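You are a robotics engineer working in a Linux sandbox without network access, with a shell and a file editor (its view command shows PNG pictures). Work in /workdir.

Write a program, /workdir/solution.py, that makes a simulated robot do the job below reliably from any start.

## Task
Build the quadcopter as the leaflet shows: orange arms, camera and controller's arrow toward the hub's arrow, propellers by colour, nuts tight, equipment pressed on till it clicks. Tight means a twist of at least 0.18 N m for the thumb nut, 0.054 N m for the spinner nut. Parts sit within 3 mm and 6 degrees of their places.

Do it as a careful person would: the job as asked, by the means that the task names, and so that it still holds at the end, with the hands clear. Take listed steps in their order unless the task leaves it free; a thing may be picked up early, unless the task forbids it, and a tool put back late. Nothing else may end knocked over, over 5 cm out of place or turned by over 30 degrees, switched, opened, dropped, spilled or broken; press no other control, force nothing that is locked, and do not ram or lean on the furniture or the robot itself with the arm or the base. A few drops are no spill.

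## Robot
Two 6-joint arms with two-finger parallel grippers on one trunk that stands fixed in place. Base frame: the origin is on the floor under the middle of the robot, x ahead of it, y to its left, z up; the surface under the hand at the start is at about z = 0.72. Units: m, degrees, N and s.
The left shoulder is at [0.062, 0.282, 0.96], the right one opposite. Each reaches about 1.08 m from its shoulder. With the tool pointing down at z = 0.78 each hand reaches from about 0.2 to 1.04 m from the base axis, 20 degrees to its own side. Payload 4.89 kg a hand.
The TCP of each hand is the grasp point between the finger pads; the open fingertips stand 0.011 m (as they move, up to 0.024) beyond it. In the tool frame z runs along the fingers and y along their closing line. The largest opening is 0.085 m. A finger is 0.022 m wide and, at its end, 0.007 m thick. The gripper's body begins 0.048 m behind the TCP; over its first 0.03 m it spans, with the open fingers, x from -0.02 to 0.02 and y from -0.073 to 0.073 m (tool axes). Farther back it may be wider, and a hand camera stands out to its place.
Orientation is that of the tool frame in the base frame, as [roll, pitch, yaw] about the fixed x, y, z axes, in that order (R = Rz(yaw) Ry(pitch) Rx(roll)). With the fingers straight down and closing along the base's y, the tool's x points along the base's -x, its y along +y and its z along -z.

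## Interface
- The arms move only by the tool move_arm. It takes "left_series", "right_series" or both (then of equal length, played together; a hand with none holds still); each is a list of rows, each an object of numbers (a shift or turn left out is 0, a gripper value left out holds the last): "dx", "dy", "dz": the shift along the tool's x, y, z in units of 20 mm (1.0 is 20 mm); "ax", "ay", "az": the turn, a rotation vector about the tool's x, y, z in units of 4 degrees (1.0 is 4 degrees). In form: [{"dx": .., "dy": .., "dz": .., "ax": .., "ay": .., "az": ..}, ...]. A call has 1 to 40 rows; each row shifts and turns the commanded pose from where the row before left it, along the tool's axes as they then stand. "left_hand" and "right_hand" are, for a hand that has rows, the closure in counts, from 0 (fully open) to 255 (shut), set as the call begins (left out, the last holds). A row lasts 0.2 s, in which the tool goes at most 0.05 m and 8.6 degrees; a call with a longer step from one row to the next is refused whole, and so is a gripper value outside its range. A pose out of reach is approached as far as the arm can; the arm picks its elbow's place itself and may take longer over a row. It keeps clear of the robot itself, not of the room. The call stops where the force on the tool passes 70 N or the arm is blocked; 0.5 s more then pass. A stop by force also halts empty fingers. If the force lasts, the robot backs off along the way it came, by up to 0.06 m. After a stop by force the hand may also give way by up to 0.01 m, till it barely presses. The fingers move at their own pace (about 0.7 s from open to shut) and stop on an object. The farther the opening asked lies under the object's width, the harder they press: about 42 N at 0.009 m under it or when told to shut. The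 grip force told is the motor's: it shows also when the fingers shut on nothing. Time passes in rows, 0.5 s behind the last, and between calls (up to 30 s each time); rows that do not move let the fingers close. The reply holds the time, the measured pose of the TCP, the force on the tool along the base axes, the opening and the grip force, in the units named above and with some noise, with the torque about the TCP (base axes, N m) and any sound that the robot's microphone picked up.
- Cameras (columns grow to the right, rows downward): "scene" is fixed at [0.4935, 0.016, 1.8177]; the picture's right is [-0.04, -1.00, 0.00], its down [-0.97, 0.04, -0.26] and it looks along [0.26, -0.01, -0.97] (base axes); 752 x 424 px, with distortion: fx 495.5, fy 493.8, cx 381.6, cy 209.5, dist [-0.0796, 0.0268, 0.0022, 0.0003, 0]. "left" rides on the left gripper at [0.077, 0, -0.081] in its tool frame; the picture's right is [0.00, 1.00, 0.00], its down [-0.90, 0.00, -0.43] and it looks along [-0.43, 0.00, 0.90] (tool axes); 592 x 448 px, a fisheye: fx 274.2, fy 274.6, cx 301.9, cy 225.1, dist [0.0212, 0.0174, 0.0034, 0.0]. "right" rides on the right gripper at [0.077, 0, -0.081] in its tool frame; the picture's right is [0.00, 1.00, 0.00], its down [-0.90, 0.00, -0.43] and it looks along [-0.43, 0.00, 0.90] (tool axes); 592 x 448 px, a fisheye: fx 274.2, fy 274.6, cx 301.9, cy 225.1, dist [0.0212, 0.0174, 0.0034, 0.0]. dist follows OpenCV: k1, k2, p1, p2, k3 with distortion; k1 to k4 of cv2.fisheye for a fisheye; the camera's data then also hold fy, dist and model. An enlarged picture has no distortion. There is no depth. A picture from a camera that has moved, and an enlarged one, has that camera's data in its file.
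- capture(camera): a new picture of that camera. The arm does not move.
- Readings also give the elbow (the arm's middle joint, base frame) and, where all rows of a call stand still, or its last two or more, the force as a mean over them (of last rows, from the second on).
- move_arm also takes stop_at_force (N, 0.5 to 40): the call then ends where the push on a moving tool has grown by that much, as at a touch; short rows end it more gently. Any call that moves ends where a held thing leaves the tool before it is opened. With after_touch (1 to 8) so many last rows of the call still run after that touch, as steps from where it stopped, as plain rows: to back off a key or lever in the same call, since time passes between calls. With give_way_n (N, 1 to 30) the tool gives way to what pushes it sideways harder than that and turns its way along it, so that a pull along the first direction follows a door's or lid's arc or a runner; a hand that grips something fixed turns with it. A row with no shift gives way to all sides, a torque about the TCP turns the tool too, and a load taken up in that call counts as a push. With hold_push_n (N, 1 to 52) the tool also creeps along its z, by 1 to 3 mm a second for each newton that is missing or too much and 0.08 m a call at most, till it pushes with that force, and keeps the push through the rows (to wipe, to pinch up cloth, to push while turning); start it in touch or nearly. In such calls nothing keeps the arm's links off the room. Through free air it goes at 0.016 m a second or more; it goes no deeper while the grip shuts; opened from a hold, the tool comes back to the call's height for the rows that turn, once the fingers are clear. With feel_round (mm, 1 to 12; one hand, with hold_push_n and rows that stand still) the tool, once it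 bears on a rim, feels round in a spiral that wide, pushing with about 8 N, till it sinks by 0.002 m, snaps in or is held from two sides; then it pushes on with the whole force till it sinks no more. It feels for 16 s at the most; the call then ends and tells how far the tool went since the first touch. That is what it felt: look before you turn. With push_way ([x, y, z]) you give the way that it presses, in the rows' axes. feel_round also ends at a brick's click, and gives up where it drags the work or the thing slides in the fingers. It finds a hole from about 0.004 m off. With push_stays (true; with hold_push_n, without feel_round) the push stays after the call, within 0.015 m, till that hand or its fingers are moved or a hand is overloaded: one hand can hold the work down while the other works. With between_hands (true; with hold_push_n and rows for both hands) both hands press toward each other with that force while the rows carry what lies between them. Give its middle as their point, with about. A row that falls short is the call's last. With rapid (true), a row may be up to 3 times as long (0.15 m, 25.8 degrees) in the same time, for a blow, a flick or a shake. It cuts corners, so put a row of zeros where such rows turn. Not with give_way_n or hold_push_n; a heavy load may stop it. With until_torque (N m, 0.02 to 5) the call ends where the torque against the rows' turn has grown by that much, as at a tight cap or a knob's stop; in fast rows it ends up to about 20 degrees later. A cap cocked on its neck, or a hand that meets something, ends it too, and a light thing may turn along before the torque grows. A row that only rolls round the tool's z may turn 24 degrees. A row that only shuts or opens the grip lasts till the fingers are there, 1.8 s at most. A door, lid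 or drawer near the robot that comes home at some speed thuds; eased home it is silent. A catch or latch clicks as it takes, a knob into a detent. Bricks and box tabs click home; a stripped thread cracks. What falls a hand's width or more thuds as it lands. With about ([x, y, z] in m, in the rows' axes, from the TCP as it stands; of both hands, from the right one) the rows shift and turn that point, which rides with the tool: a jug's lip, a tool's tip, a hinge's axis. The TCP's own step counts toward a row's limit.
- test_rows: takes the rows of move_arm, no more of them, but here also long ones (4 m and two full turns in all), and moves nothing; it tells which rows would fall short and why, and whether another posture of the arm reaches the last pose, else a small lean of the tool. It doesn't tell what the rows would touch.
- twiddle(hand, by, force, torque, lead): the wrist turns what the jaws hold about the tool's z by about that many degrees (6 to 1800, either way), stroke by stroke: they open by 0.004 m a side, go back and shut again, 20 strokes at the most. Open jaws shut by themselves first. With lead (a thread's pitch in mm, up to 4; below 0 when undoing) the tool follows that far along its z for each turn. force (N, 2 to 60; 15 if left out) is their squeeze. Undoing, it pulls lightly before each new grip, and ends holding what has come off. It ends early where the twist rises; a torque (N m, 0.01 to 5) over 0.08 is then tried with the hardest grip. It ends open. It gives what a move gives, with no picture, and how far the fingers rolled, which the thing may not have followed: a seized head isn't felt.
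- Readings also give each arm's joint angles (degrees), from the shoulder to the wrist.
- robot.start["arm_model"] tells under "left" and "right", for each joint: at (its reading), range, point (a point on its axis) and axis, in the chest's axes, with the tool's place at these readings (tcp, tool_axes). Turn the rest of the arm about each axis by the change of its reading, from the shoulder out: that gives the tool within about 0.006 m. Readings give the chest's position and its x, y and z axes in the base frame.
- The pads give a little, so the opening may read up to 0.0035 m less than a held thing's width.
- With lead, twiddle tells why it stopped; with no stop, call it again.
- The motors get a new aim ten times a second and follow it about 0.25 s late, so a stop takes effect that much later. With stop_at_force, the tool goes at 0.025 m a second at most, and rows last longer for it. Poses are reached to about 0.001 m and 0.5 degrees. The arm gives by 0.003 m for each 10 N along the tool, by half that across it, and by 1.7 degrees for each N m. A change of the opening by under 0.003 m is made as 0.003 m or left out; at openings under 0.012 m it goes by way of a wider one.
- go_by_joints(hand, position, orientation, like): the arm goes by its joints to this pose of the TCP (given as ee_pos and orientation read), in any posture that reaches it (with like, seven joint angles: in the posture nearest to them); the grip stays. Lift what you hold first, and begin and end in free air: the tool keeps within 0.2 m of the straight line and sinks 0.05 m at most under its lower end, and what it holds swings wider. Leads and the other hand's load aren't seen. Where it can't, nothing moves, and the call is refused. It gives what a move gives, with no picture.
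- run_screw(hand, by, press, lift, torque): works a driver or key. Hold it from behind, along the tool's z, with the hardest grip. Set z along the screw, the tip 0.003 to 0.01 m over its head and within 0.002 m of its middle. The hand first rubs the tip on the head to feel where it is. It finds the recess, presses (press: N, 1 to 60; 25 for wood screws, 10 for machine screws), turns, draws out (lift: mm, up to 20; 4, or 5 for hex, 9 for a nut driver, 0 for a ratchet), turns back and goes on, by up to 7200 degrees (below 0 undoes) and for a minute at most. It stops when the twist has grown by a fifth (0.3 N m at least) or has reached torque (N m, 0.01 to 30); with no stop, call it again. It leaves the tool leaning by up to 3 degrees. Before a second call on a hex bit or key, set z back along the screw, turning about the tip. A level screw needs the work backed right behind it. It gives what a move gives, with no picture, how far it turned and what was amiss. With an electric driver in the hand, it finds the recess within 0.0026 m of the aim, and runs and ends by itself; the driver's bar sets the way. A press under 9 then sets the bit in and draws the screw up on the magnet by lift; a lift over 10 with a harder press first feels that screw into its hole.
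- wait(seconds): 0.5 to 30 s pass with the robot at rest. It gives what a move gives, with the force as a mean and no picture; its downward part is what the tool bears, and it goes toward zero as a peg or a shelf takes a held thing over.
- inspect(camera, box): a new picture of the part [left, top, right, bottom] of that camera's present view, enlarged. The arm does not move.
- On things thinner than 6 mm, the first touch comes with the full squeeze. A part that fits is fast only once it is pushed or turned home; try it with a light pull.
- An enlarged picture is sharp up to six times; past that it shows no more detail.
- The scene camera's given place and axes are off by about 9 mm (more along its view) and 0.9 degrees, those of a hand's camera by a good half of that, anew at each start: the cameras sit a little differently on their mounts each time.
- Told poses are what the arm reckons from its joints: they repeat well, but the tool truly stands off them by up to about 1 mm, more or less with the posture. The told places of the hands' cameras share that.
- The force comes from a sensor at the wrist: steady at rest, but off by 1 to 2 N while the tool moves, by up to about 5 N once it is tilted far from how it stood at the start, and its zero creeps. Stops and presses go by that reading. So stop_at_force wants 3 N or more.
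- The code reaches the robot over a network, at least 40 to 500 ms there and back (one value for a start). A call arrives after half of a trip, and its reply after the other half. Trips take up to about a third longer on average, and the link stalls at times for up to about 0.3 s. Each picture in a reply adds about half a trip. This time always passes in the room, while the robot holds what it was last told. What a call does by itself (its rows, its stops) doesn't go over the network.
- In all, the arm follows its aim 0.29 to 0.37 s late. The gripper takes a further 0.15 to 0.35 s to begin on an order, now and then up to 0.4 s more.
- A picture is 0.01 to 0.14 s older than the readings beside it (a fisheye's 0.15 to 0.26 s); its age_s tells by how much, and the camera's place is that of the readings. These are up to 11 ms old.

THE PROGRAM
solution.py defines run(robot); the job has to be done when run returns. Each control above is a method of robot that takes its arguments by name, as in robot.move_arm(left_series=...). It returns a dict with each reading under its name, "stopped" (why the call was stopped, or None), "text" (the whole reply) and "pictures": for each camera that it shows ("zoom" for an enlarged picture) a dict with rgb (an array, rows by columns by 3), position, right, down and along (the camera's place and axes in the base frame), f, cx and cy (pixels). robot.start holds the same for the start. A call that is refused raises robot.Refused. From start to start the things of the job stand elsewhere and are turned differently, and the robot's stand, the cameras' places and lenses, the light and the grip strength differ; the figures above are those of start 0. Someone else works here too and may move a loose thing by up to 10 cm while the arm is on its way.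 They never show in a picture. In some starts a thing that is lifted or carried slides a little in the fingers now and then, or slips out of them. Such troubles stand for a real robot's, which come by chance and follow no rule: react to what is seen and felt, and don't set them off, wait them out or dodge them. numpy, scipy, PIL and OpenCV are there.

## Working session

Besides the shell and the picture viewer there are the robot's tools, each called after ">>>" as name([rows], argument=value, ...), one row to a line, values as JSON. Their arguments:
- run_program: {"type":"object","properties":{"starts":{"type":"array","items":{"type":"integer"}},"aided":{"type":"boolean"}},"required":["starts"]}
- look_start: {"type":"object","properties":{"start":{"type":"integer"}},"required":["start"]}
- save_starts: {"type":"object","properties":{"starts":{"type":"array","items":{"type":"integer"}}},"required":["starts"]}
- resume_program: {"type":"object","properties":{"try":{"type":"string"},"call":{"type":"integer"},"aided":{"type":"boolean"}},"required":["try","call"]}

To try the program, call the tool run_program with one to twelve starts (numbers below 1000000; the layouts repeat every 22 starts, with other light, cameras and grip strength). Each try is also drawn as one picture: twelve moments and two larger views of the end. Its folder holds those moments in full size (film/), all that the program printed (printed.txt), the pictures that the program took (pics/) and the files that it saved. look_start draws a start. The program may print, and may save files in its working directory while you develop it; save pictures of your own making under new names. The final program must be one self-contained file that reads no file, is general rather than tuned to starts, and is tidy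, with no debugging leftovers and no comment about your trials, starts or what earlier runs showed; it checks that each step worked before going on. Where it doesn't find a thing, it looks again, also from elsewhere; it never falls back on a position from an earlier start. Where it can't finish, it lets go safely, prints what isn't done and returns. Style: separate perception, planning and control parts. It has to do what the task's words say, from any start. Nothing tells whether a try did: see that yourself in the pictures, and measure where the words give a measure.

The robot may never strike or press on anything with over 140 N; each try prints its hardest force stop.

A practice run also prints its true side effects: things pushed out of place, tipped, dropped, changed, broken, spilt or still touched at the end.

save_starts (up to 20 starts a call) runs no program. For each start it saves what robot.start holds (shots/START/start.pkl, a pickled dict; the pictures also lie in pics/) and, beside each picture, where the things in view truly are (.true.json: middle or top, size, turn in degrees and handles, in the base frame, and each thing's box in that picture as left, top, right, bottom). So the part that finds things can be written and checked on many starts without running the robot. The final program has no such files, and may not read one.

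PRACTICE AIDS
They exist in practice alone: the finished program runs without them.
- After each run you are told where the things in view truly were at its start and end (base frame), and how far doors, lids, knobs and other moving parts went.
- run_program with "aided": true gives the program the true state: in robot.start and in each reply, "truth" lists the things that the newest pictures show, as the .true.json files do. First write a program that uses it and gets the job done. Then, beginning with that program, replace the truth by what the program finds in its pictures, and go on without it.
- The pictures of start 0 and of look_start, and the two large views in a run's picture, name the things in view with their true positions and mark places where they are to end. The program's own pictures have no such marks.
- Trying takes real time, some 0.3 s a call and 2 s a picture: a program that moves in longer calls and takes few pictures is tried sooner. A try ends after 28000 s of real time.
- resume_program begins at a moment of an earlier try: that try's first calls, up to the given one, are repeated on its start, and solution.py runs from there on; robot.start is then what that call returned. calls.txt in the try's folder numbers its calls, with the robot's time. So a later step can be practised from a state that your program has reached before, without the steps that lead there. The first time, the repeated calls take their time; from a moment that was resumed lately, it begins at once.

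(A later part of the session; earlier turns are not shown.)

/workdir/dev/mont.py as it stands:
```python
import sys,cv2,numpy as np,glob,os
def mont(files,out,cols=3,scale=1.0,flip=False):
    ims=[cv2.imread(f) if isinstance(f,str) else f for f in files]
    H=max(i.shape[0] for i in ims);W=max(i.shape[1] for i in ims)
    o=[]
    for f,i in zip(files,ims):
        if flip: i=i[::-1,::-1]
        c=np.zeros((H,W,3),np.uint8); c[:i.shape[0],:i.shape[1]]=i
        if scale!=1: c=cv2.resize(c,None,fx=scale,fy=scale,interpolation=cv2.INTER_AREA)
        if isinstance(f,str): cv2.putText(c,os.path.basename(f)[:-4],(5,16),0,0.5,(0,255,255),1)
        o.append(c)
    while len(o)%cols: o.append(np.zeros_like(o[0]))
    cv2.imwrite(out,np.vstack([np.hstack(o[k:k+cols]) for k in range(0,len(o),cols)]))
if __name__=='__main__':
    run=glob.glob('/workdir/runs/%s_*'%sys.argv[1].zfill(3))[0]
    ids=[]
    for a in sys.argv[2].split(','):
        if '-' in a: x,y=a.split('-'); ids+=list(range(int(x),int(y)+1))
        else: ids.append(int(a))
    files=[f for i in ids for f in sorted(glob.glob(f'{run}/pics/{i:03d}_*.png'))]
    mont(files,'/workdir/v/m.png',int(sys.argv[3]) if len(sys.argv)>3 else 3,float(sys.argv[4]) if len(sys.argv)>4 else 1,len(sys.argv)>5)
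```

```bash
cd /workdir; cat src/d_find.py src/e_linkage.py
```

```text
# ======================================================================================
# Perception: a map of the table and the things on it
# ======================================================================================

CELL = 2 * MM
CORNER, CELLS = np.array([0.2, -0.8]), (550, 800)
LEVELS = np.array([0, 6, 12, 20, 28, 46]) * MM
TINTS = dict(table=('table',), dark=('dark', 'black'), pale=('white', 'grey'), steel=('steel',),
             orange=('orange', 'wood'), yellow=('yellow', 'brass'), red=('red',), blue=('blue',),
             purple=('purple',), green=('green',))
TINT = {name: i for i, name in enumerate(TINTS)}
TINT_OF = np.array([next(i for i, names in enumerate(TINTS.values()) if colour in names) for colour in COLOURS])
MISTAKEN_FOR = (('steel', 'pale', 1.0), ('steel', 'dark', 0.7), ('pale', 'steel', 1.0), ('orange', 'yellow', 0.7),
                ('yellow', 'orange', 0.3), ('red', 'orange', 0.3))


def cell_of(points):
    index = np.rint((np.asarray(points)[..., :2] - CORNER) / CELL).astype(int)
    return np.clip(index[..., 0], 0, CELLS[0] - 1), np.clip(index[..., 1], 0, CELLS[1] - 1)


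def cell_points(mask, z=0.0):
    flat = np.argwhere(mask) * CELL + CORNER
    return np.c_[flat, np.full(len(flat), z)]


def disc(radius):
    cells = int(round(radius / CELL))
    return np.uint8(np.hypot(*np.mgrid[-cells:cells + 1, -cells:cells + 1]) <= cells + 0.3)


def distance_to(mask):
    return cv2.distanceTransform(np.uint8(~mask), cv2.DIST_L2, cv2.DIST_MASK_PRECISE) * CELL


def grown(mask, radius):
    return distance_to(mask) <= radius + 0.3 * CELL


def opened(mask, radius):
    """What is left of a mask without its parts that are narrower than a disc."""
    return grown(~grown(~mask, radius), radius)


def largest_patch(mask):
    labels, count = ndimage.label(mask)
    return labels == 1 + np.argmax(np.bincount(labels.ravel())[1:]) if count else mask


def footprint(shape, T):
    covered = np.zeros(CELLS, bool)
    covered[cell_of(shape.from_above(T, CELL)[0])] = True
    return covered


@functools.cache
def tint_table():
    """For each colour of a 64-step cube, how well it suits each tint (0 to 255): lit or shaded, sharp or blurred."""
    weights = np.float32([0.6, 1, 1])
    cube = to_lab(np.mgrid[:64, :64, :64].reshape(3, 1, -1).T * 4 + 2)[:, 0] * weights
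    gaps = np.full((len(cube), len(TINTS)), np.inf, np.float32)
    for (name, rgb), tint in zip(COLOURS.items(), TINT_OF):
        if name == 'table':
            looks = [np.multiply(rgb, light) + fade * max(1 - light, 0) * X
                     for light in np.arange(0.46, 1.26, 0.07) for fade in (0, 18)]
        else:
            shares = (0.8, 1.0) if tint == TINT['dark'] else (0.6, 0.8, 1.0)
            looks = [light * (share * np.add(rgb, sheen * np.subtract(255, rgb)) + np.multiply(1 - share, COLOURS['table']))
                     for light in (0.8, 0.9, 1.0, 1.15) for share in shares for sheen in (0.0, 0.2)]
        looks = to_lab([np.minimum(looks, 255)])[0] * weights
        gaps[:, tint] = np.minimum(gaps[:, tint], ((looks ** 2).sum(1) - 2 * cube @ looks.T).min(1))
    likely, mix = np.exp(-(gaps - gaps.min(1, keepdims=True)) / 30), np.eye(len(TINTS), dtype=np.float32)
    for tint, other, share in MISTAKEN_FOR:
        mix[TINT[other], TINT[tint]] = share
    return np.uint8(254 * likely / likely.sum(1, keepdims=True) @ mix).reshape(64, 64, 64, -1)


def tints_of(view):
    """Each pixel's tints, after setting the white balance by the table's colour."""
    rgb = np.float32(view.rgb)
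    hue, saturation, value = cv2.split(cv2.cvtColor(rgb / 255, cv2.COLOR_RGB2HSV))
    table = (abs(hue - 182) < 28) & (abs(saturation - 0.28) < 0.16) & (value > 0.35)
    if table.sum() > 500:
        rgb = rgb * np.float32(COLOURS['table']) / np.median(rgb[table], axis=0)
    index = np.uint8(np.minimum(rgb, 255)) // 4
    return tint_table()[index[..., 0], index[..., 1], index[..., 2]]


def blot(mask, view, bodies, margin):
    """Clears the pixels of a mask that show the bodies, with a margin."""
    for shape, T in bodies:
        for solid in shape.solids:
            ends = carry(T, solid.points)[solid.ends]
            pixels = view.project(np.linspace(ends[:, 0], ends[:, 1], 6).reshape(-1, 3))
            outline = cv2.convexHull(np.int32(np.clip(np.rint(pixels), -2000, 2000)))
            cv2.fillConvexPoly(mask, outline, 0)
            cv2.polylines(mask, [outline], True, 0, 2 * margin)


class Chart:
    """The pictures' tints, thrown on level planes over the table and averaged, near views counting most.

    bare marks where any picture shows the table itself.  Bodies that are found are covered: their
    pixels count no more, so that what is left in the end is what nothing explains.
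    """

    def __init__(self, views):
        self.views, self.covered = views, []
        self.tints = [tints_of(view) for view in views]
        self.masks = [view.inside(view.grid).astype(np.uint8, order='C') for view in views]
        for view, mask in zip(views, self.masks):
            blot(mask, view, view.blockers, 7)
        self.layers, self.bare = np.zeros((len(LEVELS), len(TINTS)) + CELLS, np.uint8), np.zeros(CELLS, bool)
        self.paint((0, 0), CELLS, levels=[0])
        top = largest_patch(opened(self.layers[0, TINT['table']] > 150, 8 * MM))
        corners = cv2.boxPoints(cv2.minAreaRect(np.float32(np.argwhere(top)[:, ::-1])))
        self.table = ~grown(cv2.fillConvexPoly(np.zeros(CELLS, np.uint8), np.int32(np.rint(corners)), 1) == 0, 4 * MM)
        self.open = self.table.copy()
        for view, tints in zip(views, self.tints):
            tints[~self.table[cell_of(view.on_level(view.grid, TABLE))], TINT['dark']:TINT['steel'] + 1] //= 4
        self.paint(corners.min(0)[::-1] - 20, corners.max(0)[::-1] + 20)

    def paint(self, low, high, levels=range(len(LEVELS))):
        low, high = (np.clip(np.int32(corner) // 5 * 5, 0, CELLS) for corner in (low, high))
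        window, size = np.s_[low[0]:high[0], low[1]:high[1]], tuple(map(int, high - low))[::-1]
        coarse = np.moveaxis(np.mgrid[low[0] + 2:high[0]:5, low[1] + 2:high[1]:5], 0, -1) * CELL + CORNER
        for k in levels:
            points = np.dstack([coarse, np.full(coarse.shape[:2], TABLE + LEVELS[k])])
            total, weights = np.zeros(size[::-1] + (len(TINTS),), np.float32), np.full(size[::-1], 1e-3, np.float32)
            total[..., TINT['table']] = 180 * weights
            for view, tints, mask in zip(self.views, self.tints, self.masks):
                near = np.float32((0.3 / np.linalg.norm(points - view.origin, axis=2)) ** 8)
                pixels = cv2.resize(np.float32(view.project(points)), size)
                weight = cv2.resize(near, size) * cv2.remap(mask, pixels, None, cv2.INTER_NEAREST)
                thrown = cv2.remap(tints, pixels, None, cv2.INTER_LINEAR)
                total += thrown * weight[..., None]
                weights += weight
                if k == 0:
                    self.bare[window] |= (weight > 1e-3) & (thrown[..., TINT['table']] > 230)
            self.layers[(k, slice(None)) + window] = np.moveaxis(total / weights[..., None], -1, 0)

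    def cover(self, shape, T):
        for view, mask in zip(self.views, self.masks):
            blot(mask, view, [(shape, T)], 2)
        middle, reach = (carry(T, shape.middle)[:2] - CORNER) / CELL, (shape.radius + 0.07) / CELL
        self.paint(middle - reach, middle + reach)
        self.open &= ~grown(footprint(shape, T), 4 * MM)
        self.covered.append((shape, T))

    def leftovers(self):
        """The height of what stands on the table uncovered: wooden rests, and anything unknown."""
        tints = self.layers[2]
        wood = opened((tints[TINT['orange']] > 120) & self.table, 2 * MM)
        other = opened((tints[TINT['table']] < 70) & ~grown(wood, 8 * MM) & ~grown(~self.table, 20 * MM), 6 * MM)
        broad = grown(opened(wood, 13 * MM), 40 * MM)
        return np.maximum(wood * np.where(broad, 19 * MM, 12 * MM), other * 30 * MM)


def mean_under(layers, layer, points, middles, yaws):
    """The mean of some layers under a pattern of points, for each middle (rows) and yaw (columns)."""
    rows, columns = cell_of(middles)
    means = []
    for yaw in yaws:
        steps = np.rint(points @ turn(Z, yaw)[:2, :2].T / CELL).astype(int)
        offsets = (layer * CELLS[0] + steps[:, 0]) * CELLS[1] + steps[:, 1]
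        means.append(layers.take((rows * CELLS[1] + columns)[:, None] + offsets, mode='clip').mean(1))
    return np.stack(means, 1)


def find_leaflet(chart):
    """The pose of the middle of the leaflet's front foot line, x pointing to its back; None if there is none."""
    foot = cell_points(largest_patch(opened(chart.table & ~chart.bare, 60 * MM)))
    if not len(foot):
        return None
    half = LEAFLET.points[:, 1].max()
    front, side = np.linspace(-half, half, 40), np.linspace(0.01, 0.1, 8)

    def border(out):
        return np.r_[[(-out, y) for y in front], [(x, s * (half + out)) for x in side for s in (-1, 1)]]

    middles = np.mgrid[-0.03:0.1:CELL, -0.06:0.06:CELL, :1].reshape(3, -1).T + [foot[:, 0].min(), foot[:, 1].mean(), TABLE]
    yaws, bare = np.arange(-25, 25.5, 1.0), cv2.GaussianBlur(np.float32(chart.bare), (0, 0), 2)
    scores = mean_under(bare, 0, border(4 * MM), middles, yaws) - mean_under(bare, 0, border(-4 * MM), middles, yaws)
    i, j = np.unravel_index(scores.argmax(), scores.shape)
    return shift(middles[i]) @ turn(Z, yaws[j])


class Stencil:
    """How a shape that rests in a certain way looks from above: patches of one tint, and a rim of table."""

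    def __init__(self, shape, rest):
        points, colours = shape.from_above(rest, 1.2 * MM)
        tree, tints, draw = cKDTree(points[:, :2]), TINT_OF[colours], np.random.default_rng(0).choice
        self.rest, self.main, self.radius = rest, np.bincount(tints).argmax(), np.linalg.norm(points[:, :2], axis=1).max()
        pure = (tints[tree.query(points[:, :2], 13)[1]] == tints[:, None]).mean(1) > 0.9
        layer = abs(points[:, 2:] - LEVELS).argmin(1) * len(TINTS)
        patches = [np.nonzero(pure & (tints == tint))[0] for tint in np.unique(tints)]
        patches = [(len(patch) ** 0.5, draw(patch, min(len(patch) // 3, 90))) for patch in patches if len(patch) > 40]
        self.patches = [(weight / sum(w for w, _ in patches), layer[some] + tints[some], points[some, :2])
                        for weight, some in patches]
        grid = np.mgrid[-40:41, -40:41].reshape(2, -1).T * (self.radius + 12 * MM) / 40
        self.rim = draw(grid[abs(tree.query(grid)[0] - 7 * MM) < 2 * MM], 50)
        self.rim_layer = np.sort(layer)[len(layer) // 4] + TINT['table']

    def match(self, layers, middles, yaws):
        score = 0.2 + mean_under(layers, self.rim_layer, self.rim, middles, yaws) / 320
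        for weight, layer, points in self.patches:
            score *= (0.04 + mean_under(layers, layer, points, middles, yaws) / 265) ** weight
        return score


@functools.cache
def stencils(kind):
    return [Stencil(kind.shape, rest) for rest in (*kind.propped, *kind.rests)]


def tilt_of(T):
    return angle_between(T[:3, 2], Z)


def is_usual(kind, T):
    """Whether a part lies as it is likely to: upright, or, if it is round and tall, on its side."""
    return tilt_of(T) < 15 or (not kind.fold and np.ptp(kind.shape.points[:, 2]) > 15 * MM and tilt_of(T) < 120)


def slack_of(kind, across=3 * MM, yaw=4.0):
    """How far a fit may stray: parts that lean on a batten or holder are free in height and tilt as well."""
    return (across, across, 2 * MM, 2.5, 2.5, yaw) if kind.propped else (across, across, 0.4 * MM, 0.4, 0.4, yaw)


def yaws_for(kind, rest, step):
    """The turns about the vertical at which a resting part looks different."""
    if 15 < tilt_of(rest) < 165:
        return np.arange(0, 360, step)
    return np.arange(0, 360 / kind.fold, step) if kind.fold else np.zeros(1)


def guesses(chart, kind):
    """Scored poses: for each way to rest the best, and the best that faces another way."""
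    for stencil in stencils(kind):
        likely = grown(chart.layers[1:, stencil.main].max(0) > 90, 4 * MM) & chart.open
        stride = 1 if stencil.radius < 20 * MM else 2
        likely[np.arange(CELLS[0]) % stride > 0] = likely[:, np.arange(CELLS[1]) % stride > 0] = False
        middles = cell_points(likely, TABLE)
        yaws = yaws_for(kind, stencil.rest, min(np.degrees(2 * stride * CELL / stencil.radius), 15))
        if len(middles):
            scores = stencil.match(chart.layers, middles, yaws) * (1 if is_usual(kind, stencil.rest) else 0.75)
            for _ in yaws[:2]:
                i, j = np.unravel_index(scores.argmax(), scores.shape)
                yield scores[i, j], shift(middles[i]) @ turn(Z, yaws[j]) @ stencil.rest
                scores[:, abs(wrap(yaws - yaws[j])) < 30] = 0


def nearest_views(views, point, count=3):
    """The views that show a point largest."""
    def shows(view):
        way = unit(point - view.origin)[None]
        return view.inside(view.project(point), 12) and cast(view.blockers, view.origin, way)[3][0] < 0

    return sorted(filter(shows, views), key=lambda view: view.pixel_size(point))[:count]


def find(chart, kind, least=0.25):
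    """The pose of the best match for a kind that the chart still shows, or None."""
    ranked, fits = sorted(guesses(chart, kind), key=lambda guess: -guess[0]), []
    for score, T in ranked[:5]:
        if score > max(least, 0.7 * ranked[0][0]):
            views = nearest_views(chart.views, carry(T, kind.shape.middle))
            T = hunt(views, kind.shape, T, shifted(T, 8 * MM, 11), chart.covered)[0]
            T = refine(views, kind.shape, T, slack_of(kind, 2 * MM, 5.0), chart.covered, (4, 3, 2))
            fits.append((score * (0.2 + agreement(views, kind.shape, T, chart.covered)), score, T))
    chart.last = max(fits, key=lambda fit: fit[0])[:2] if fits else None
    return max(fits, key=lambda fit: fit[0])[2] if fits else None


def tint_match(view, tints, shape, T, others):
    """How well the picture has the shape's colours where the shape would be."""
    pixels = view.project(carry(T, shape.points))
    low, high = np.maximum(pixels.min(0), 0), np.minimum(pixels.max(0), view.size - 1)
    grid = np.int32(np.rint(low + np.maximum(high - low, 0) * np.mgrid[0:1:36j, 0:1:36j].reshape(2, -1).T))
    grid = grid[view.inside(grid)]
    _, colour, _, owner = cast([(shape, T), *others, *view.blockers], view.origin, view.rays(grid))
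    grid, colour = grid[owner == 0], colour[owner == 0]
    return tints[grid[:, 1], grid[:, 0], TINT_OF[colour]].sum() / (255.0 * len(grid) + 1)


def identify(views, kind, T, others):
    """The pose of a part near T from close pictures, of all its ways to rest and to face, and how well it fits."""
    shape, spot, tries = kind.shape, shift(*carry(T, kind.shape.middle)[:2], TABLE), []
    for rest in (*kind.propped, *kind.rests):
        if shape.radius < 40 * MM:
            yaws = yaws_for(kind, rest, 15)
        elif angle_between(T[2, :3], rest[2, :3]) < 30:
            yaws = bearing((T @ inverse(rest))[:3, 0]) + np.add.outer([0, 180], np.arange(-12, 13, 4)).ravel()
        else:
            continue
        for yaw in yaws:
            P = spot @ turn(Z, yaw) @ rest
            P, score = hunt(views, shape, P, shifted(P, 12 * MM, 13), others, blur=1.3 * MM)
            tries.append((score, P))
    tints, fits = [tints_of(view) for view in views], []
    for _, P in sorted(tries, key=lambda found: -found[0])[:7]:
        centre = carry(P, shape.middle)
        P = hunt(views, shape, P, shifted(P, 1.5 * MM, 5, yaws=np.linspace(-1, 1, 7) * 0.16 / shape.radius, centre=centre),
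                 others, blur=0.5 * MM)[0]
        P = refine(views, shape, P, slack_of(kind, 2 * MM, 6.0), others, (12, 6, 3))
        edges = agreement(views, shape, P, others, 2.0)
        colours = np.mean([tint_match(view, t, shape, P, others) for view, t in zip(views, tints)])
        fits.append((edges * (0.3 + colours) * (1 if is_usual(kind, P) else 0.8), edges, P))
    _, edges, P = max(fits, key=lambda fit: fit[0])
    return P, edges


# ======================================================================================
# Planning: arm postures
# ======================================================================================

DOWN = pose(np.diag([-1.0, 1.0, -1.0]))
SIDES = ('left', 'right')


def spin(vectors, axis, angles):
    """Turns vectors about a unit axis by angles in radians."""
    c, s = np.cos(angles)[..., None], np.sin(angles)[..., None]
    return vectors * c + np.cross(axis, vectors) * s + (vectors * axis).sum(-1, keepdims=True) * axis * (1 - c)


def angle_round(axis, a, b):
    """The turn about a unit axis, in radians, that takes a toward b."""
    flat = (a * b).sum(-1) - (a * axis).sum(-1) * (b * axis).sum(-1)
    return np.arctan2((np.cross(a, b) * axis).sum(-1), flat)


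class Linkage:
    """Closed-form joint angles of one arm, in the posture family that it starts in."""

    def __init__(self, start, side):
        model, used = start['arm_model'][side], [0, 1, 3, 4, 5, 6]
        chest = pose(np.array(start['chest axes']).T, start['chest position'])
        self.zero, self.limits = np.array(model['at'])[used], np.array(model['range'])[used]
        self.points = carry(chest, np.array(model['point'])[used])
        self.axes = unit(np.array(model['axis'])[used] @ chest[:3, :3].T)
        self.tool = chest @ pose(np.array(model['tool_axes']).T, model['tcp'])
        self.wrist = self.points[4] + self.axes[4] * ((self.points[5] - self.points[4]) @ self.axes[4])

    def solve(self, tools):
        """For tool poses: joint angles, the spare to the nearest limit in degrees, and points along the links."""
        moves = np.asarray(tools).reshape(-1, 4, 4) @ np.linalg.inv(self.tool)
        R, base, up, n = moves[:, :3, :3], self.points[0], self.axes[0], self.axes[1]
        wrist = R @ self.wrist + moves[:, :3, 3] - base
        ahead = unit(np.cross(n, up) * (np.cross(n, up) @ (self.wrist - base)))
        reach = np.linalg.norm(np.cross(wrist, up), axis=1)
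        aside = (self.wrist - base) @ n
        q1 = angle_round(up, n * aside + ahead * np.sqrt(np.maximum(reach ** 2 - aside ** 2, 1e-9))[:, None], wrist)
        wrist, roll = spin(wrist, up, -q1) + base, spin(R @ self.axes[5], up, -q1)
        yaw = unit(np.cross(n, roll)) * np.sign(np.cross(n, self.axes[5]) @ self.axes[4])
        pitch = angle_round(n, self.axes[4], yaw)
        q5 = angle_round(self.axes[4], self.axes[5], spin(roll, n, -pitch))
        mark = spin(spin(spin(R @ self.tool[:3, 0], up, -q1), n, -pitch), self.axes[4], -q5)
        q6 = angle_round(self.axes[5], self.tool[:3, 0], mark)

        def flat(v):
            return v - (v @ n)[..., None] * n

        upper, fore = flat(self.points[2] - self.points[1]), flat(self.points[3] - self.points[2])
        fourth = wrist - spin(self.wrist - self.points[3], n, pitch)
        span = flat(fourth - self.points[1])
        cosine = ((span ** 2).sum(1) - upper @ upper - fore @ fore) / (2 * length(upper) * length(fore))
        bent = angle_round(n, upper, fore)
        q3 = np.sign(bent) * np.arccos(np.clip(cosine, -1, 1)) - bent
        q2 = angle_round(n, upper + spin(fore, n, q3), span)
        signs = np.sign(self.axes[2:4] @ n)
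        q = self.zero + np.degrees(np.stack([q1, q2, q3 * signs[0], (pitch - q2 - q3) * signs[1], q5, q6], 1))
        middle = self.limits.mean(1)
        q = middle + wrap(q - middle)
        spare = np.minimum(q - self.limits[:, 0], self.limits[:, 1] - q) - [0, 0, 18, 0, 0, 0]
        spare[:, 4] = 70 - abs(abs(q[:, 4]) - 90)
        elbow = self.points[1] + spin(self.points[2] - self.points[1], n, q2)
        knee = wrist - spin(self.wrist - self.points[4], n, pitch)
        links = np.stack([elbow, (elbow + fourth) / 2, fourth, knee, wrist], 1)
        return q, spare.min(1), spin(links - base, up, q1[:, None]) + base
```

```bash
cd /workdir; cat src/f_plan.py src/g_hand.py dev/core.py dev/off.py dev/t2.py
```

```text
# ======================================================================================
# Planning: free space and paths
# ======================================================================================

@dataclasses.dataclass(eq=False)
class Thing:
    """A part on the table.  step is set once it is built in."""
    kind: Kind
    pose: np.ndarray
    step: Step = None
    examined: bool = False

    @property
    def body(self):
        return self.kind.shape, self.pose

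    @property
    def middle(self):
        return carry(self.pose, self.kind.shape.middle)


def thinned(points, spacing):
    return points[np.unique(np.floor(points / spacing), axis=0, return_index=True)[1]]


def underside(shape, spacing):
    """Points on a shape's edges and on its faces that look along z."""
    over = turn(X, 180)
    return thinned(np.vstack([shape.wire, carry(over, shape.from_above(over, spacing)[0])]), spacing)


@functools.cache
def hand_points(*openings):
    """Points of the fingertips and of the rest of the hand, in the tool frame, for openings in millimetres."""
    fingers = [finger_shape(opening).solids for opening in openings]
    tips = [underside(Shape(solids[k:k + 2]), 4 * MM) for solids in fingers for k in (1, 4)]
    bulk = underside(Shape(fingers[0][::3] + wrist_solids()), 10 * MM)
    return np.vstack([points[(points[:, 2] > points[:, 2].max() - 9 * MM) | (np.arange(len(points)) % 3 == 0)]
                      for points in tips]), bulk


class Terrain:
    """The height of all that stands on the table, widened by three margins."""

    def __init__(self, bodies, leftovers, other_arm=()):
        self.bodies, self.other_arm, self.height = bodies, np.reshape(other_arm, (-1, 3)), np.float32(leftovers)
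        for shape, T in bodies:
            points = shape.from_above(T, CELL)[0]
            np.maximum.at(self.height, cell_of(points), points[:, 2] - TABLE)
        self.near, self.wide = (cv2.dilate(self.height, disc(margin)) for margin in (2 * MM, 10 * MM))
        self.far = cv2.dilate(self.height, np.ones((51, 51), np.uint8))

    @staticmethod
    def gaps(height, poses, points):
        placed = points @ poses[:, :3, :3].transpose(0, 2, 1) + poses[:, None, :3, 3]
        return (placed[..., 2] - TABLE - height[cell_of(placed)]).min(1)

    def postures(self, linkage, tools):
        """Joint angles, and the spare to the joints' limits: below zero also where a link would hit something."""
        joints, spare, links = linkage.solve(tools)
        camera = tools[:, :3, :3] @ CAMERA_MOUNT[:3, 3] + tools[:, :3, 3]
        free = (links[..., 2] - TABLE - self.far[cell_of(links)]).min(1) > 70 * MM
        free &= np.linalg.norm(links[:, 2:4] - camera[:, None], axis=2).min(1) > 95 * MM
        for point in self.other_arm:
            free &= np.linalg.norm(np.concatenate([links, camera[:, None]], 1) - point, axis=2).min(1) > 0.19
        return joints, np.where(free, spare, -1.0)

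    def room(self, tools, *openings):
        """How much lower each tool pose could be before fingers or hand come too near to something."""
        tips, bulk = hand_points(*(round(opening / MM) for opening in openings))
        return np.minimum(self.gaps(self.near, tools, tips) - 1.1 * MM, self.gaps(self.wide, tools, bulk) - 3 * MM)


def leg(A, B, spin_by):
    """Poses from A to B: the tool's lean changes evenly, while it spins about the vertical by an angle."""
    count = 1 + int(max(length(B[:3, 3] - A[:3, 3]) / 0.015, abs(spin_by) / 7, angle_between(A[:3, 2], B[:3, 2]) / 5))
    shares = np.linspace(0, 1, count + 1)[1:, None]
    leans = [rotation_vector(swing(-Z, T[:3, 2])) for T in (A, B)]
    turns = (Rotation.from_rotvec(leans[0] + shares * (leans[1] - leans[0]), degrees=True)
             * Rotation.from_rotvec((spin_of(A) + shares * spin_by) * Z, degrees=True))
    poses = np.tile(np.eye(4), (count, 1, 1))
    poses[:, :3, :3], poses[:, :3, 3] = turns.as_matrix() @ DOWN[:3, :3], A[:3, 3] + shares * (B[:3, 3] - A[:3, 3])
    return poses


def spin_of(T):
    """A tool's turn about the vertical, once its lean is taken away."""
    return bearing((swing(T[:3, 2], -Z) @ T @ inverse(DOWN))[:3, 0])


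def plan_path(linkage, terrain, A, B, opening, load=np.zeros((0, 3))):
    """Tool poses from A to B that keep hand, load and arm clear and within reach; None if none is found."""
    points = np.vstack([*hand_points(round(opening / MM)), load])
    joints = linkage.solve([A, B])[0]
    rolled = joints[1] - joints[0]
    spin_by = wrap(spin_of(B) - spin_of(A))
    spin_by += 360 * np.round((rolled[5] - rolled[0] - spin_by) / 360)
    ends = terrain.gaps(terrain.wide, np.array([A, B]), points)
    least_spare = min(terrain.postures(linkage, np.array([A, B]))[1].min(), 2) - 2
    detours = sorted(itertools.product((0, 0.02, 0.045, 0.07, 0.1, 0.15, 0.22), (0, 0.04, 0.1, 0.2), (0, 1)), key=sum)
    for rise, pull, straighten in detours:
        stops = [A]
        for T in (A, B):
            above = shift(0, 0, max(min(A[2, 3], B[2, 3]) + rise - T[2, 3], rise / 4)) @ T
            inward = shift(pull * unit(np.r_[linkage.points[0, :2] - T[:2, 3], 0])) @ above
            inward = about(inward[:3, 3], swing(T[:3, 2], -Z)) @ inward if straighten else inward
            stops += [between(T, above, 0.3 if pull else 1), inward][::1 if T is A else -1]
        stops.append(B)
        path = np.concatenate([leg(P, Q, spin_by * (k == 2)) for k, (P, Q) in enumerate(zip(stops, stops[1:]))])
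        along, spare = terrain.postures(linkage, path)
        from_ends = np.linalg.norm(path[:, None, :3, 3] - [A[:3, 3], B[:3, 3]], axis=2)
        needed = np.minimum((ends + 0.4 * from_ends).min(1), 22 * MM) - MM
        if (spare.min() >= least_spare and abs(np.diff(along, axis=0)).max() < 40
                and (terrain.gaps(terrain.wide, path, points) >= needed).all()):
            return path
    return None


def strain(joints, spare):
    """A cost for postures near the arm's limits."""
    return 0.15 * np.maximum(14 - spare, 0) + (joints[:, 5] / 170) ** 2


def viewpoints(linkage, terrain, point, distance):
    """Tool poses from which the hand's camera can look at a point with the fingers open, and their costs."""
    toward = bearing(point - linkage.points[0])
    leans = [(0, 0)] + [(tilt, toward + side) for tilt in (16, 32, 46) for side in (0, -45, 45, -100, 100)]
    tools = np.array([shift(point) @ turn(Z, way) @ turn(Y, -tilt) @ turn(Z, spin_by - way) @ DOWN
                      @ shift(-carry(CAMERA_MOUNT, far * Z)) for far in (distance, distance + 0.06)
                      for tilt, way in leans for spin_by in range(0, 360, 30)])
    joints, spare = terrain.postures(linkage, tools)
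    sights = point - (tools @ CAMERA_MOUNT)[:, :3, 3]
    slant = np.degrees(np.arccos(-unit(sights)[:, 2]))
    cost = strain(joints, spare) + (slant / 32) ** 2 + 15 * np.linalg.norm(sights, axis=1)
    good = (spare > 3) & (slant < 60) & (terrain.room(tools, WIDEST) > 20 * MM)
    lines = point - sights[:, None] * np.linspace(0.12, 1, 30)[:, None]
    good &= (lines[..., 2] > TABLE + terrain.near[cell_of(lines)]).all(1)
    return tools[good], joints[good], cost[good]


# ======================================================================================
# Planning: grips, and moving a part from one place to another
# ======================================================================================

LOOK_BACK, LIFT, SPARE_OPENING, RELEASE_OPENING = 70 * MM, 30 * MM, 16 * MM, 9 * MM
OVER = pose(np.diag([1.0, -1.0, -1.0]))


@dataclasses.dataclass
class Transfer:
    """grip: the tool in the part's frame.  skew: how far the part is turned by the closing jaws."""
    side: str
    grip: np.ndarray
    width: float
    opening: float
    skew: float
    goal: np.ndarray

    def tool_for(self, T):
        tool = T @ self.grip
        return about(carry(tool, tip_reach(self.width) * Z), turn(Z, self.skew)) @ tool


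def grips_for(kind, T, seating):
    """Tool poses in the frame of a part that lies at T, with their widths, costs, and whether the faces are flat."""
    found = []
    for pinch in kind.pinches:
        if abs((T @ pinch.frame)[2, 1]) > 0.27 or (seating and not pinch.seat_depths):
            continue
        line = np.linspace(-pinch.half, pinch.half, 41)
        offsets, depths = (grid.ravel() for grid in (
            np.meshgrid([0.0], pinch.seat_depths) if seating else
            np.meshgrid(np.array([0, -3, 3, -6, 6]) * MM, np.arange(-6 * MM, pinch.half + 5 * MM, MM))))
        for pitch in np.arange(-kind.lean, kind.lean + 1, 10) if seating else range(0, 360, 15):
            frame = pinch.frame @ turn(Y, pitch) @ OVER
            if (T @ frame)[2, 2] > -0.4:
                continue
            along, across = -np.cos(np.radians(pitch)) * line, -np.sin(np.radians(pitch)) * line
            covered = 2 * pinch.half * ((along <= depths[:, None]) & (abs(across - offsets[:, None]) <= 11 * MM)).mean(1)
            grips = np.tile(frame, (len(depths), 1, 1))
            grips[:, :3, 3] = carry(frame, np.c_[offsets, 0 * depths, depths - tip_reach(pinch.width)])
            cost = 4 * np.maximum(1 - covered / min(2 * pinch.half, 11 * MM), 0) + abs(offsets) / (8 * MM) + pinch.rank
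            cost += 0.6 * np.arange(len(depths)) + abs(pitch) / 8 if seating else abs(depths - 0.6 * pinch.half) / (12 * MM)
            good = covered >= min(3.5 * MM, 1.2 * pinch.half)
            found.append((grips[good], np.full(good.sum(), pinch.width), cost[good], np.full(good.sum(), pinch.flat)))
    return [np.concatenate(column) for column in zip(*found)] if found else None


def over_table(tools, widths):
    """Whether the pads' corners stay above the table."""
    lowest = (tools[:, 2, 3] + tools[:, 2, 2] * tip_reach(widths) - abs(tools[:, 2, 0]) * PAD_WIDTH / 2
              - abs(tools[:, 2, 1]) * (widths / 2 + 15 * MM))
    return lowest > TABLE + 1.1 * MM


def straddles(shape, grip, width, opening):
    """Whether the hand can close on a part without meeting it anywhere but between the pads."""
    x, y, z = np.abs(carry(inverse(grip), shape.wire) - [0, 0, tip_reach(width)]).T
    behind = carry(inverse(grip), shape.wire)[:, 2] < tip_reach(width) + 0.3 * MM
    fingers = (x < np.where(z < 34 * MM, 12 * MM, 21 * MM)) & (y > width / 2 + MM)
    fingers &= y < opening / 2 + np.interp(z / MM, [4, 6, 34, 44], [9, 15, 16, 34]) * MM
    return not (behind & (fingers | ((z > 62 * MM) & (x < 24 * MM)) | (z > 98 * MM))).any()


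def lean_cost(tools):
    return (np.degrees(np.arccos(np.clip(-tools[:, 2, 2], -1, 1))) / 35) ** 2


def backed(tools, by):
    return tools @ shift(0, 0, -by)


def picks(thing, linkage, terrain, grips, skew, spare_opening):
    """Which of the grips a hand can take a thing with where it lies, the openings for them, and the costs."""
    poses, widths, costs, flat = grips
    tools, tips = thing.pose @ poses, tip_reach(widths)[:, None]
    points = tools[:, :3, 3] + tools[:, :3, 2] * tips
    tools = turn(Z, skew) @ tools
    tools[:, :3, 3] = points - tools[:, :3, 2] * tips
    openings = (widths + PAD_WIDTH * np.sin(np.radians(abs(skew)))) / np.cos(np.radians(skew)) + spare_opening
    good = np.nonzero(over_table(tools, widths) & (flat | (skew == 0)) & (openings < WIDEST))[0]
    for stage in (tools, shift(0, 0, LIFT) @ tools, backed(tools, LOOK_BACK)):
        good = good[terrain.postures(linkage, stage[good])[1] > 0]
    costs = costs[good] + lean_cost(tools[good]) + strain(*terrain.postures(linkage, tools[good]))
    order = np.argsort(costs)
    return good[order], tools[good[order]], openings[good[order]], costs[order]


def transfers(thing, goals, goal_costs, linkages, terrains, seating):
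    """Ways to take a thing and set it at one of the goal poses, the easiest first.

    terrains holds, for each hand, all that is in its way but the thing itself.
    """
    grips = grips_for(thing.kind, thing.pose, seating)
    ways = [(0, SPARE_OPENING), (0, 8 * MM)] + [(skew, 10 * MM) for skew in (15, -15, 30, -30) if not seating]
    for skew, spare_opening in ways if grips else ():
        options = []
        for side, linkage in linkages.items():
            terrain, kept = terrains[side], 0
            for k, tool, opening, cost in zip(*picks(thing, linkage, terrain, grips, skew, spare_opening)):
                grip, width = grips[0][k], grips[1][k]
                puts = goals @ grip
                good = np.nonzero(over_table(puts, np.full(len(puts), width)) & (puts[:, 2, 2] < -0.4))[0]
                if (not len(good) or terrain.room(np.array([tool, tool @ shift(0, 0, -0.03)]), opening, width).min() < 0
                        or not straddles(thing.kind.shape, grip, width, opening)):
                    continue
                for stage in (puts, shift(0, 0, thing.kind.hover + LIFT) @ puts, backed(puts, LOOK_BACK)):
                    good = good[terrain.postures(linkage, stage[good])[1] > 1]
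                costs = goal_costs[good] + lean_cost(puts[good]) + strain(*terrain.postures(linkage, puts[good]))
                tight = terrain.gaps(terrain.wide, tool[None], hand_points(round(opening / MM))[0])[0] < 0
                for j in np.argsort(costs)[:40]:
                    if terrain.room(puts[good[j]][None], width + RELEASE_OPENING)[0] >= 0:
                        options.append((cost + costs[j] + tight, Transfer(side, grip, width, opening, skew, goals[good[j]])))
                        kept += 1
                        break
                if kept >= 25:
                    break
        yield from (transfer for _, transfer in sorted(options, key=lambda option: option[0]))


def free_spots(occupied, table, radius, near, count=10):
    """Places with free table round them, those near a point first, and their costs."""
    clear = np.minimum(distance_to(occupied) - radius, distance_to(~table) - radius + 15 * MM)
    clear[np.arange(CELLS[0]) % 5 > 0] = clear[:, np.arange(CELLS[1]) % 5 > 0] = 0
    spots, clear = cell_points(clear > 22 * MM, TABLE), clear[clear > 22 * MM]
    costs = (4 * np.linalg.norm(spots - near, axis=1) + 40 * np.maximum(70 * MM - clear, 0)
             + 25 * np.maximum(np.linalg.norm(spots[:, :2], axis=1) - 0.74, 0))
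    chosen = []
    while len(chosen) < count and np.isfinite(costs).any():
        chosen.append((spots[costs.argmin()], costs.min()))
        costs = np.where(np.linalg.norm(spots - chosen[-1][0], axis=1) < 60 * MM, np.inf, costs)
    return chosen


@functools.cache
def whole_shape():
    return Shape([solid.moved(step.on_hub) for step in STEPS for solid in step.kind.shape.solids])


def choose_site(fixed, loose, table, linkages):
    """Where to build: clear of what is fixed, with little to clear away, and all seats in reach of both hands."""
    outline = thinned(whole_shape().from_above(np.eye(4), CELL)[0] * [1, 1, 0], 12 * MM)[:, :2]
    feet = np.array([carry(step.on_hub, 97 * MM * X)[:2] for step in STEPS if step.number == 2])
    middles, yaws = np.mgrid[0.46:0.82:0.01, -0.24:0.25:0.02, :1].reshape(3, -1).T + TABLE * Z, np.arange(0, 360, 15)

    def least(distances, points):
        return np.stack([distances[cell_of(middles[:, None, :2] + points @ turn(Z, yaw)[:2, :2].T)].min(1)
                         for yaw in yaws], 1)

    costs = (4 * np.hypot(middles[:, 0] - 0.6, middles[:, 1]))[:, None] + 100 * (least(distance_to(fixed), outline) < 25 * MM)
    edge = least(distance_to(~table), feet)
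    costs += 100 * (edge < 20 * MM) + 20 * np.maximum(60 * MM - edge, 0)
    for thing in loose:
        gap = least(distance_to(footprint(*thing.body)), outline)
        costs += (gap < 30 * MM) * (3 if thing.kind.propped else 1.2) + 10 * np.clip(60 * MM - gap, 0, 30 * MM)
    tools = [np.array([step.on_hub @ twin @ step.kind.pinches[0].frame @ OVER @ shift(0, 0, -20 * MM)
                       for twin in step.kind.twins()[::5 if not step.kind.fold else 1]]) for step in STEPS]
    sites = []
    for i, j in zip(*np.unravel_index(np.argsort(costs, axis=None)[:150], costs.shape)):
        site = shift(middles[i]) @ turn(Z, yaws[j])
        spares = np.array([[linkage.solve(site @ options)[1].max() for linkage in linkages.values()] for options in tools])
        sites.append((costs[i, j] + 0.1 * np.clip(12 - spares, 0, 12).sum() + 50 * (spares.max(1) < 3).sum(), site))
    return min(sites, key=lambda found: found[0])[1]


# ======================================================================================
# Control: one hand with its camera
# ======================================================================================

class Hand:
    def __init__(self, robot, side):
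        self.robot, self.side = robot, side
        self.linkage, self.mount = Linkage(robot.start, side), CAMERA_MOUNT
        self.lens = View(robot.start['pictures'][side], np.eye(4))
        self.read(robot.start)

    def read(self, reply):
        def value(name):
            return np.array(reply[f'{self.side}_{name}'], float)

        self.pose = pose(Rotation.from_euler('xyz', value('orientation'), degrees=True).as_matrix(), value('ee_pos'))
        self.force, self.torque, self.joints = value('ft_force'), value('ft_torque'), value('joint angles')
        self.opening, self.stopped, self.text = float(value('width')), reply['stopped'], reply['text']

    def rows(self, goals, step, angle):
        """Rows that lead in straight legs from the present pose through the goals."""
        rows, at = [], self.pose
        for goal in goals:
            gap = inverse(at) @ goal
            count = int(np.ceil(max(length(gap[:3, 3]) / step, length(rotation_vector(gap)) / angle, 1e-6)))
            poses = [between(at, goal, k / count) for k in range(count + 1)]
            for A, B in zip(poses, poses[1:]):
                values = np.r_[(inverse(A) @ B)[:3, 3] / 0.02, rotation_vector(inverse(A) @ B) / 4]
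                rows.append(dict(zip(('dx', 'dy', 'dz', 'ax', 'ay', 'az'), map(float, values))))
            at = goal
        return rows

    def play(self, rows, opening=None, **options):
        if opening is not None:
            options[f'{self.side}_hand'] = int(np.clip(round(255 * (1 - opening / WIDEST)), 0, 255))
        for k in range(0, len(rows), 40):
            self.read(self.robot.move_arm(**{f'{self.side}_series': rows[k:k + 40]}, **options))
            if self.stopped:
                break

    def move(self, *goals, step=0.045, angle=8.0, rest=2, opening=None, **options):
        self.play(self.rows(goals, step, angle) + [{}] * rest, opening, **options)

    def set_fingers(self, opening):
        self.play([{}] * 3, opening)

    @property
    def camera(self):
        return self.pose @ self.mount

    def view(self, reply):
        picture = next(iter(reply['pictures'].values()))
        return View(picture, self.camera, [(finger_shape(round(self.opening / MM)), self.pose)])

    def look_round(self):
        return self.view(self.robot.capture(camera=self.side))

    def look_at(self, points, margin=4):
        """An enlarged picture that holds the points."""
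        pixels = self.lens.project(carry(inverse(self.camera), points))
        middle = np.clip((pixels.min(0) + pixels.max(0)) / 2, 60, self.lens.size - 60)
        half = np.clip(np.ptp(pixels, axis=0).max() / 2 + margin, 30, 190)
        box = np.r_[np.maximum(middle - half, 0), np.minimum(middle + half, self.lens.size)]
        return self.view(self.robot.inspect(camera=self.side, box=[int(b) for b in box]))
import glob,os,pickle,sys,json,time
for _f in sorted(glob.glob('/workdir/src/*.py')):
    exec(compile(open(_f).read(),_f,'exec'))
sys.path.insert(0,'/workdir/dev')
from mont import mont
np.set_printoptions(suppress=True,precision=3,linewidth=200)
def told(pic):
    R=np.stack([pic['right'],pic['down'],pic['along']],1); u,_,v=np.linalg.svd(R)
    return pose(u@v,pic['position'])
def draw(view,shape,T,others=(),im=None,col=(0,0,255),sp=3):
    im=view.rgb[:,:,::-1].copy() if im is None else im
    o=Outline(view,shape,T,others,sp)
    for u in o.pixels: 
        x,y=np.round(u).astype(int); im[y,x]=col
    return im
from core import *
STARTS=(0,1,5,8,9,10,11,12,13,15,18)
def load(s):
    D=pickle.load(open(f'/workdir/runs/016_start{s}/log.pkl','rb')); return D
def mk(l,mount): return View(l['pic'],l['pose'],mount,[(finger_shape(round(l['opening']/MM)),l['pose'])])
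def hubT(D):
    t=[t for t in D['truth'] if 'hub' in t['name']][0]; return shift(*t['centre'][:2],0.72)@turn(Z,t['yaw']-90)
def survey(s):
    D=load(s); cal=pickle.load(open('/workdir/dev/cal16.pkl','rb'))[s]
    if s==0: cal['right']=CAMERA_MOUNT
    return D,[mk(l,cal[l['hand']]) for l in D['log'] if l['tag']=='survey']
NAMES={'quadcopter hub':[HUB],'motor arm':[ORANGE_ARM,BLACK_ARM],'top deck':[DECK],'small propeller':[GREEN_PROPELLER,WHITE_PROPELLER],'thumb nut':[THUMB_NUT],'flight controller':[CONTROLLER],'small battery':[BATTERY],'nose camera':[CAMERA],'snap canopy':[CANOPY],'compass mast':[MAST],'spinner nut':[SPINNER]}
if __name__=='__main__':
    for k in dict.fromkeys(s.kind for s in STEPS): print(k.name,[(round(angle_between(R[:3,2],Z)),round(R[2,3]*1000,1)) for R in k.rests],len(k.shape.wire))
    cal={}
    for s in STARTS:
        D=load(s); T0=hubT(D); cal[s]={}
        for h in SIDES:
            t=time.time(); vs=[mk(l,CAMERA_MOUNT) for l in D['log'] if l['tag']=='hub' and l['hand']==h]
            M,T,q=fit_mount(vs,HUB.shape,shift(0.004,-0.003,0)@T0@turn(Z,3)); cal[s][h]=M; E=inverse(CAMERA_MOUNT)@M
            print(s,h,len(vs),(E[:3,3]*1000).round(1),rotation_vector(E).round(2),'hub',((T[:3,3]-T0[:3,3])*1000).round(1),rotation_vector(inverse(T0)@T).round(2),'q %.2f t %.1f'%(q,time.time()-t))
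    pickle.dump(cal,open('cal16.pkl','wb'))
from off import *
PAL=np.float32([(133,175,175),(0,0,0),(255,255,255),(0,0,0),(255,140,0),(100,160,0),(255,0,0),(0,0,255),(160,0,255),(0,200,0)])
def pic(c,k): return np.uint8(np.clip(np.moveaxis(c.layers[k],0,-1)/255@PAL,0,255))[:,:,::-1].copy()
ORDER=sorted([s.kind for s in STEPS],key=lambda k:-len(k.shape.from_above(np.eye(4),CELL)[0]))
ims=[]; out={}
for s in map(int,sys.argv[1:]):
    D,vs=survey(s); t0=time.time(); c=Chart(vs); im=pic(c,1); L=find_leaflet(c); c.cover(LEAFLET,L); line=[]; th=[]
    for k in ORDER:
        T=find(c,k)
        if T is None: line.append(f'MISSING {k.name}'); continue
        th.append((k.name,T)); c.cover(k.shape,T)
        m=carry(T,k.shape.middle); tr=[t for t in D['truth'] if k in NAMES[t['name']]]
        tilt=angle_between(T[:3,2],Z)
        if tr:
            t=min(tr,key=lambda t:length(m-t['centre'])); e=length(m-t['centre'])*1000
            dy=wrap(bearing(T[:3,0])-t['yaw']+(0 if 'arm' in t['name'] or 'prop' in t['name'] else 90),360/k.fold) if k.fold else 0
            if e>4 or abs(dy)>5 or abs(tilt-t['tilt'])>3 or c.last[1]<0.4: line.append('%s e%.1f y%.0f t%.0f/%d s%.2f'%(k.name,e,dy,tilt,t['tilt'],c.last[1]))
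        else: line.append('(%.2f,%.2f)s%.2f'%(m[0],m[1],c.last[1]))
    find(c,SPINNER); line.append('extra %s'%(c.last and round(c.last[1],2)))
    H=c.leftovers(); tab=c.table; out[s]=dict(things=th,table=tab,leaflet=L,left=H)
    print(s,'t%.0f'%(time.time()-t0),'; '.join(line))
    for sh,T in c.covered:
        f=footprint(sh,T); im[f&~ndimage.binary_erosion(f)]=(255,0,255)
    im[H>0.005]=(0,80,120); im[H>0.015]=(0,40,60); im[H>0.025]=(255,255,0); im[tab&~ndimage.binary_erosion(tab)]=(0,255,0)
    ims.append(im[::-1,::-1][40:440,80:740])
mont(ims[:6],'/workdir/v/m.png',3)
if len(out)>8: pickle.dump(out,open('found16.pkl','wb'))
```

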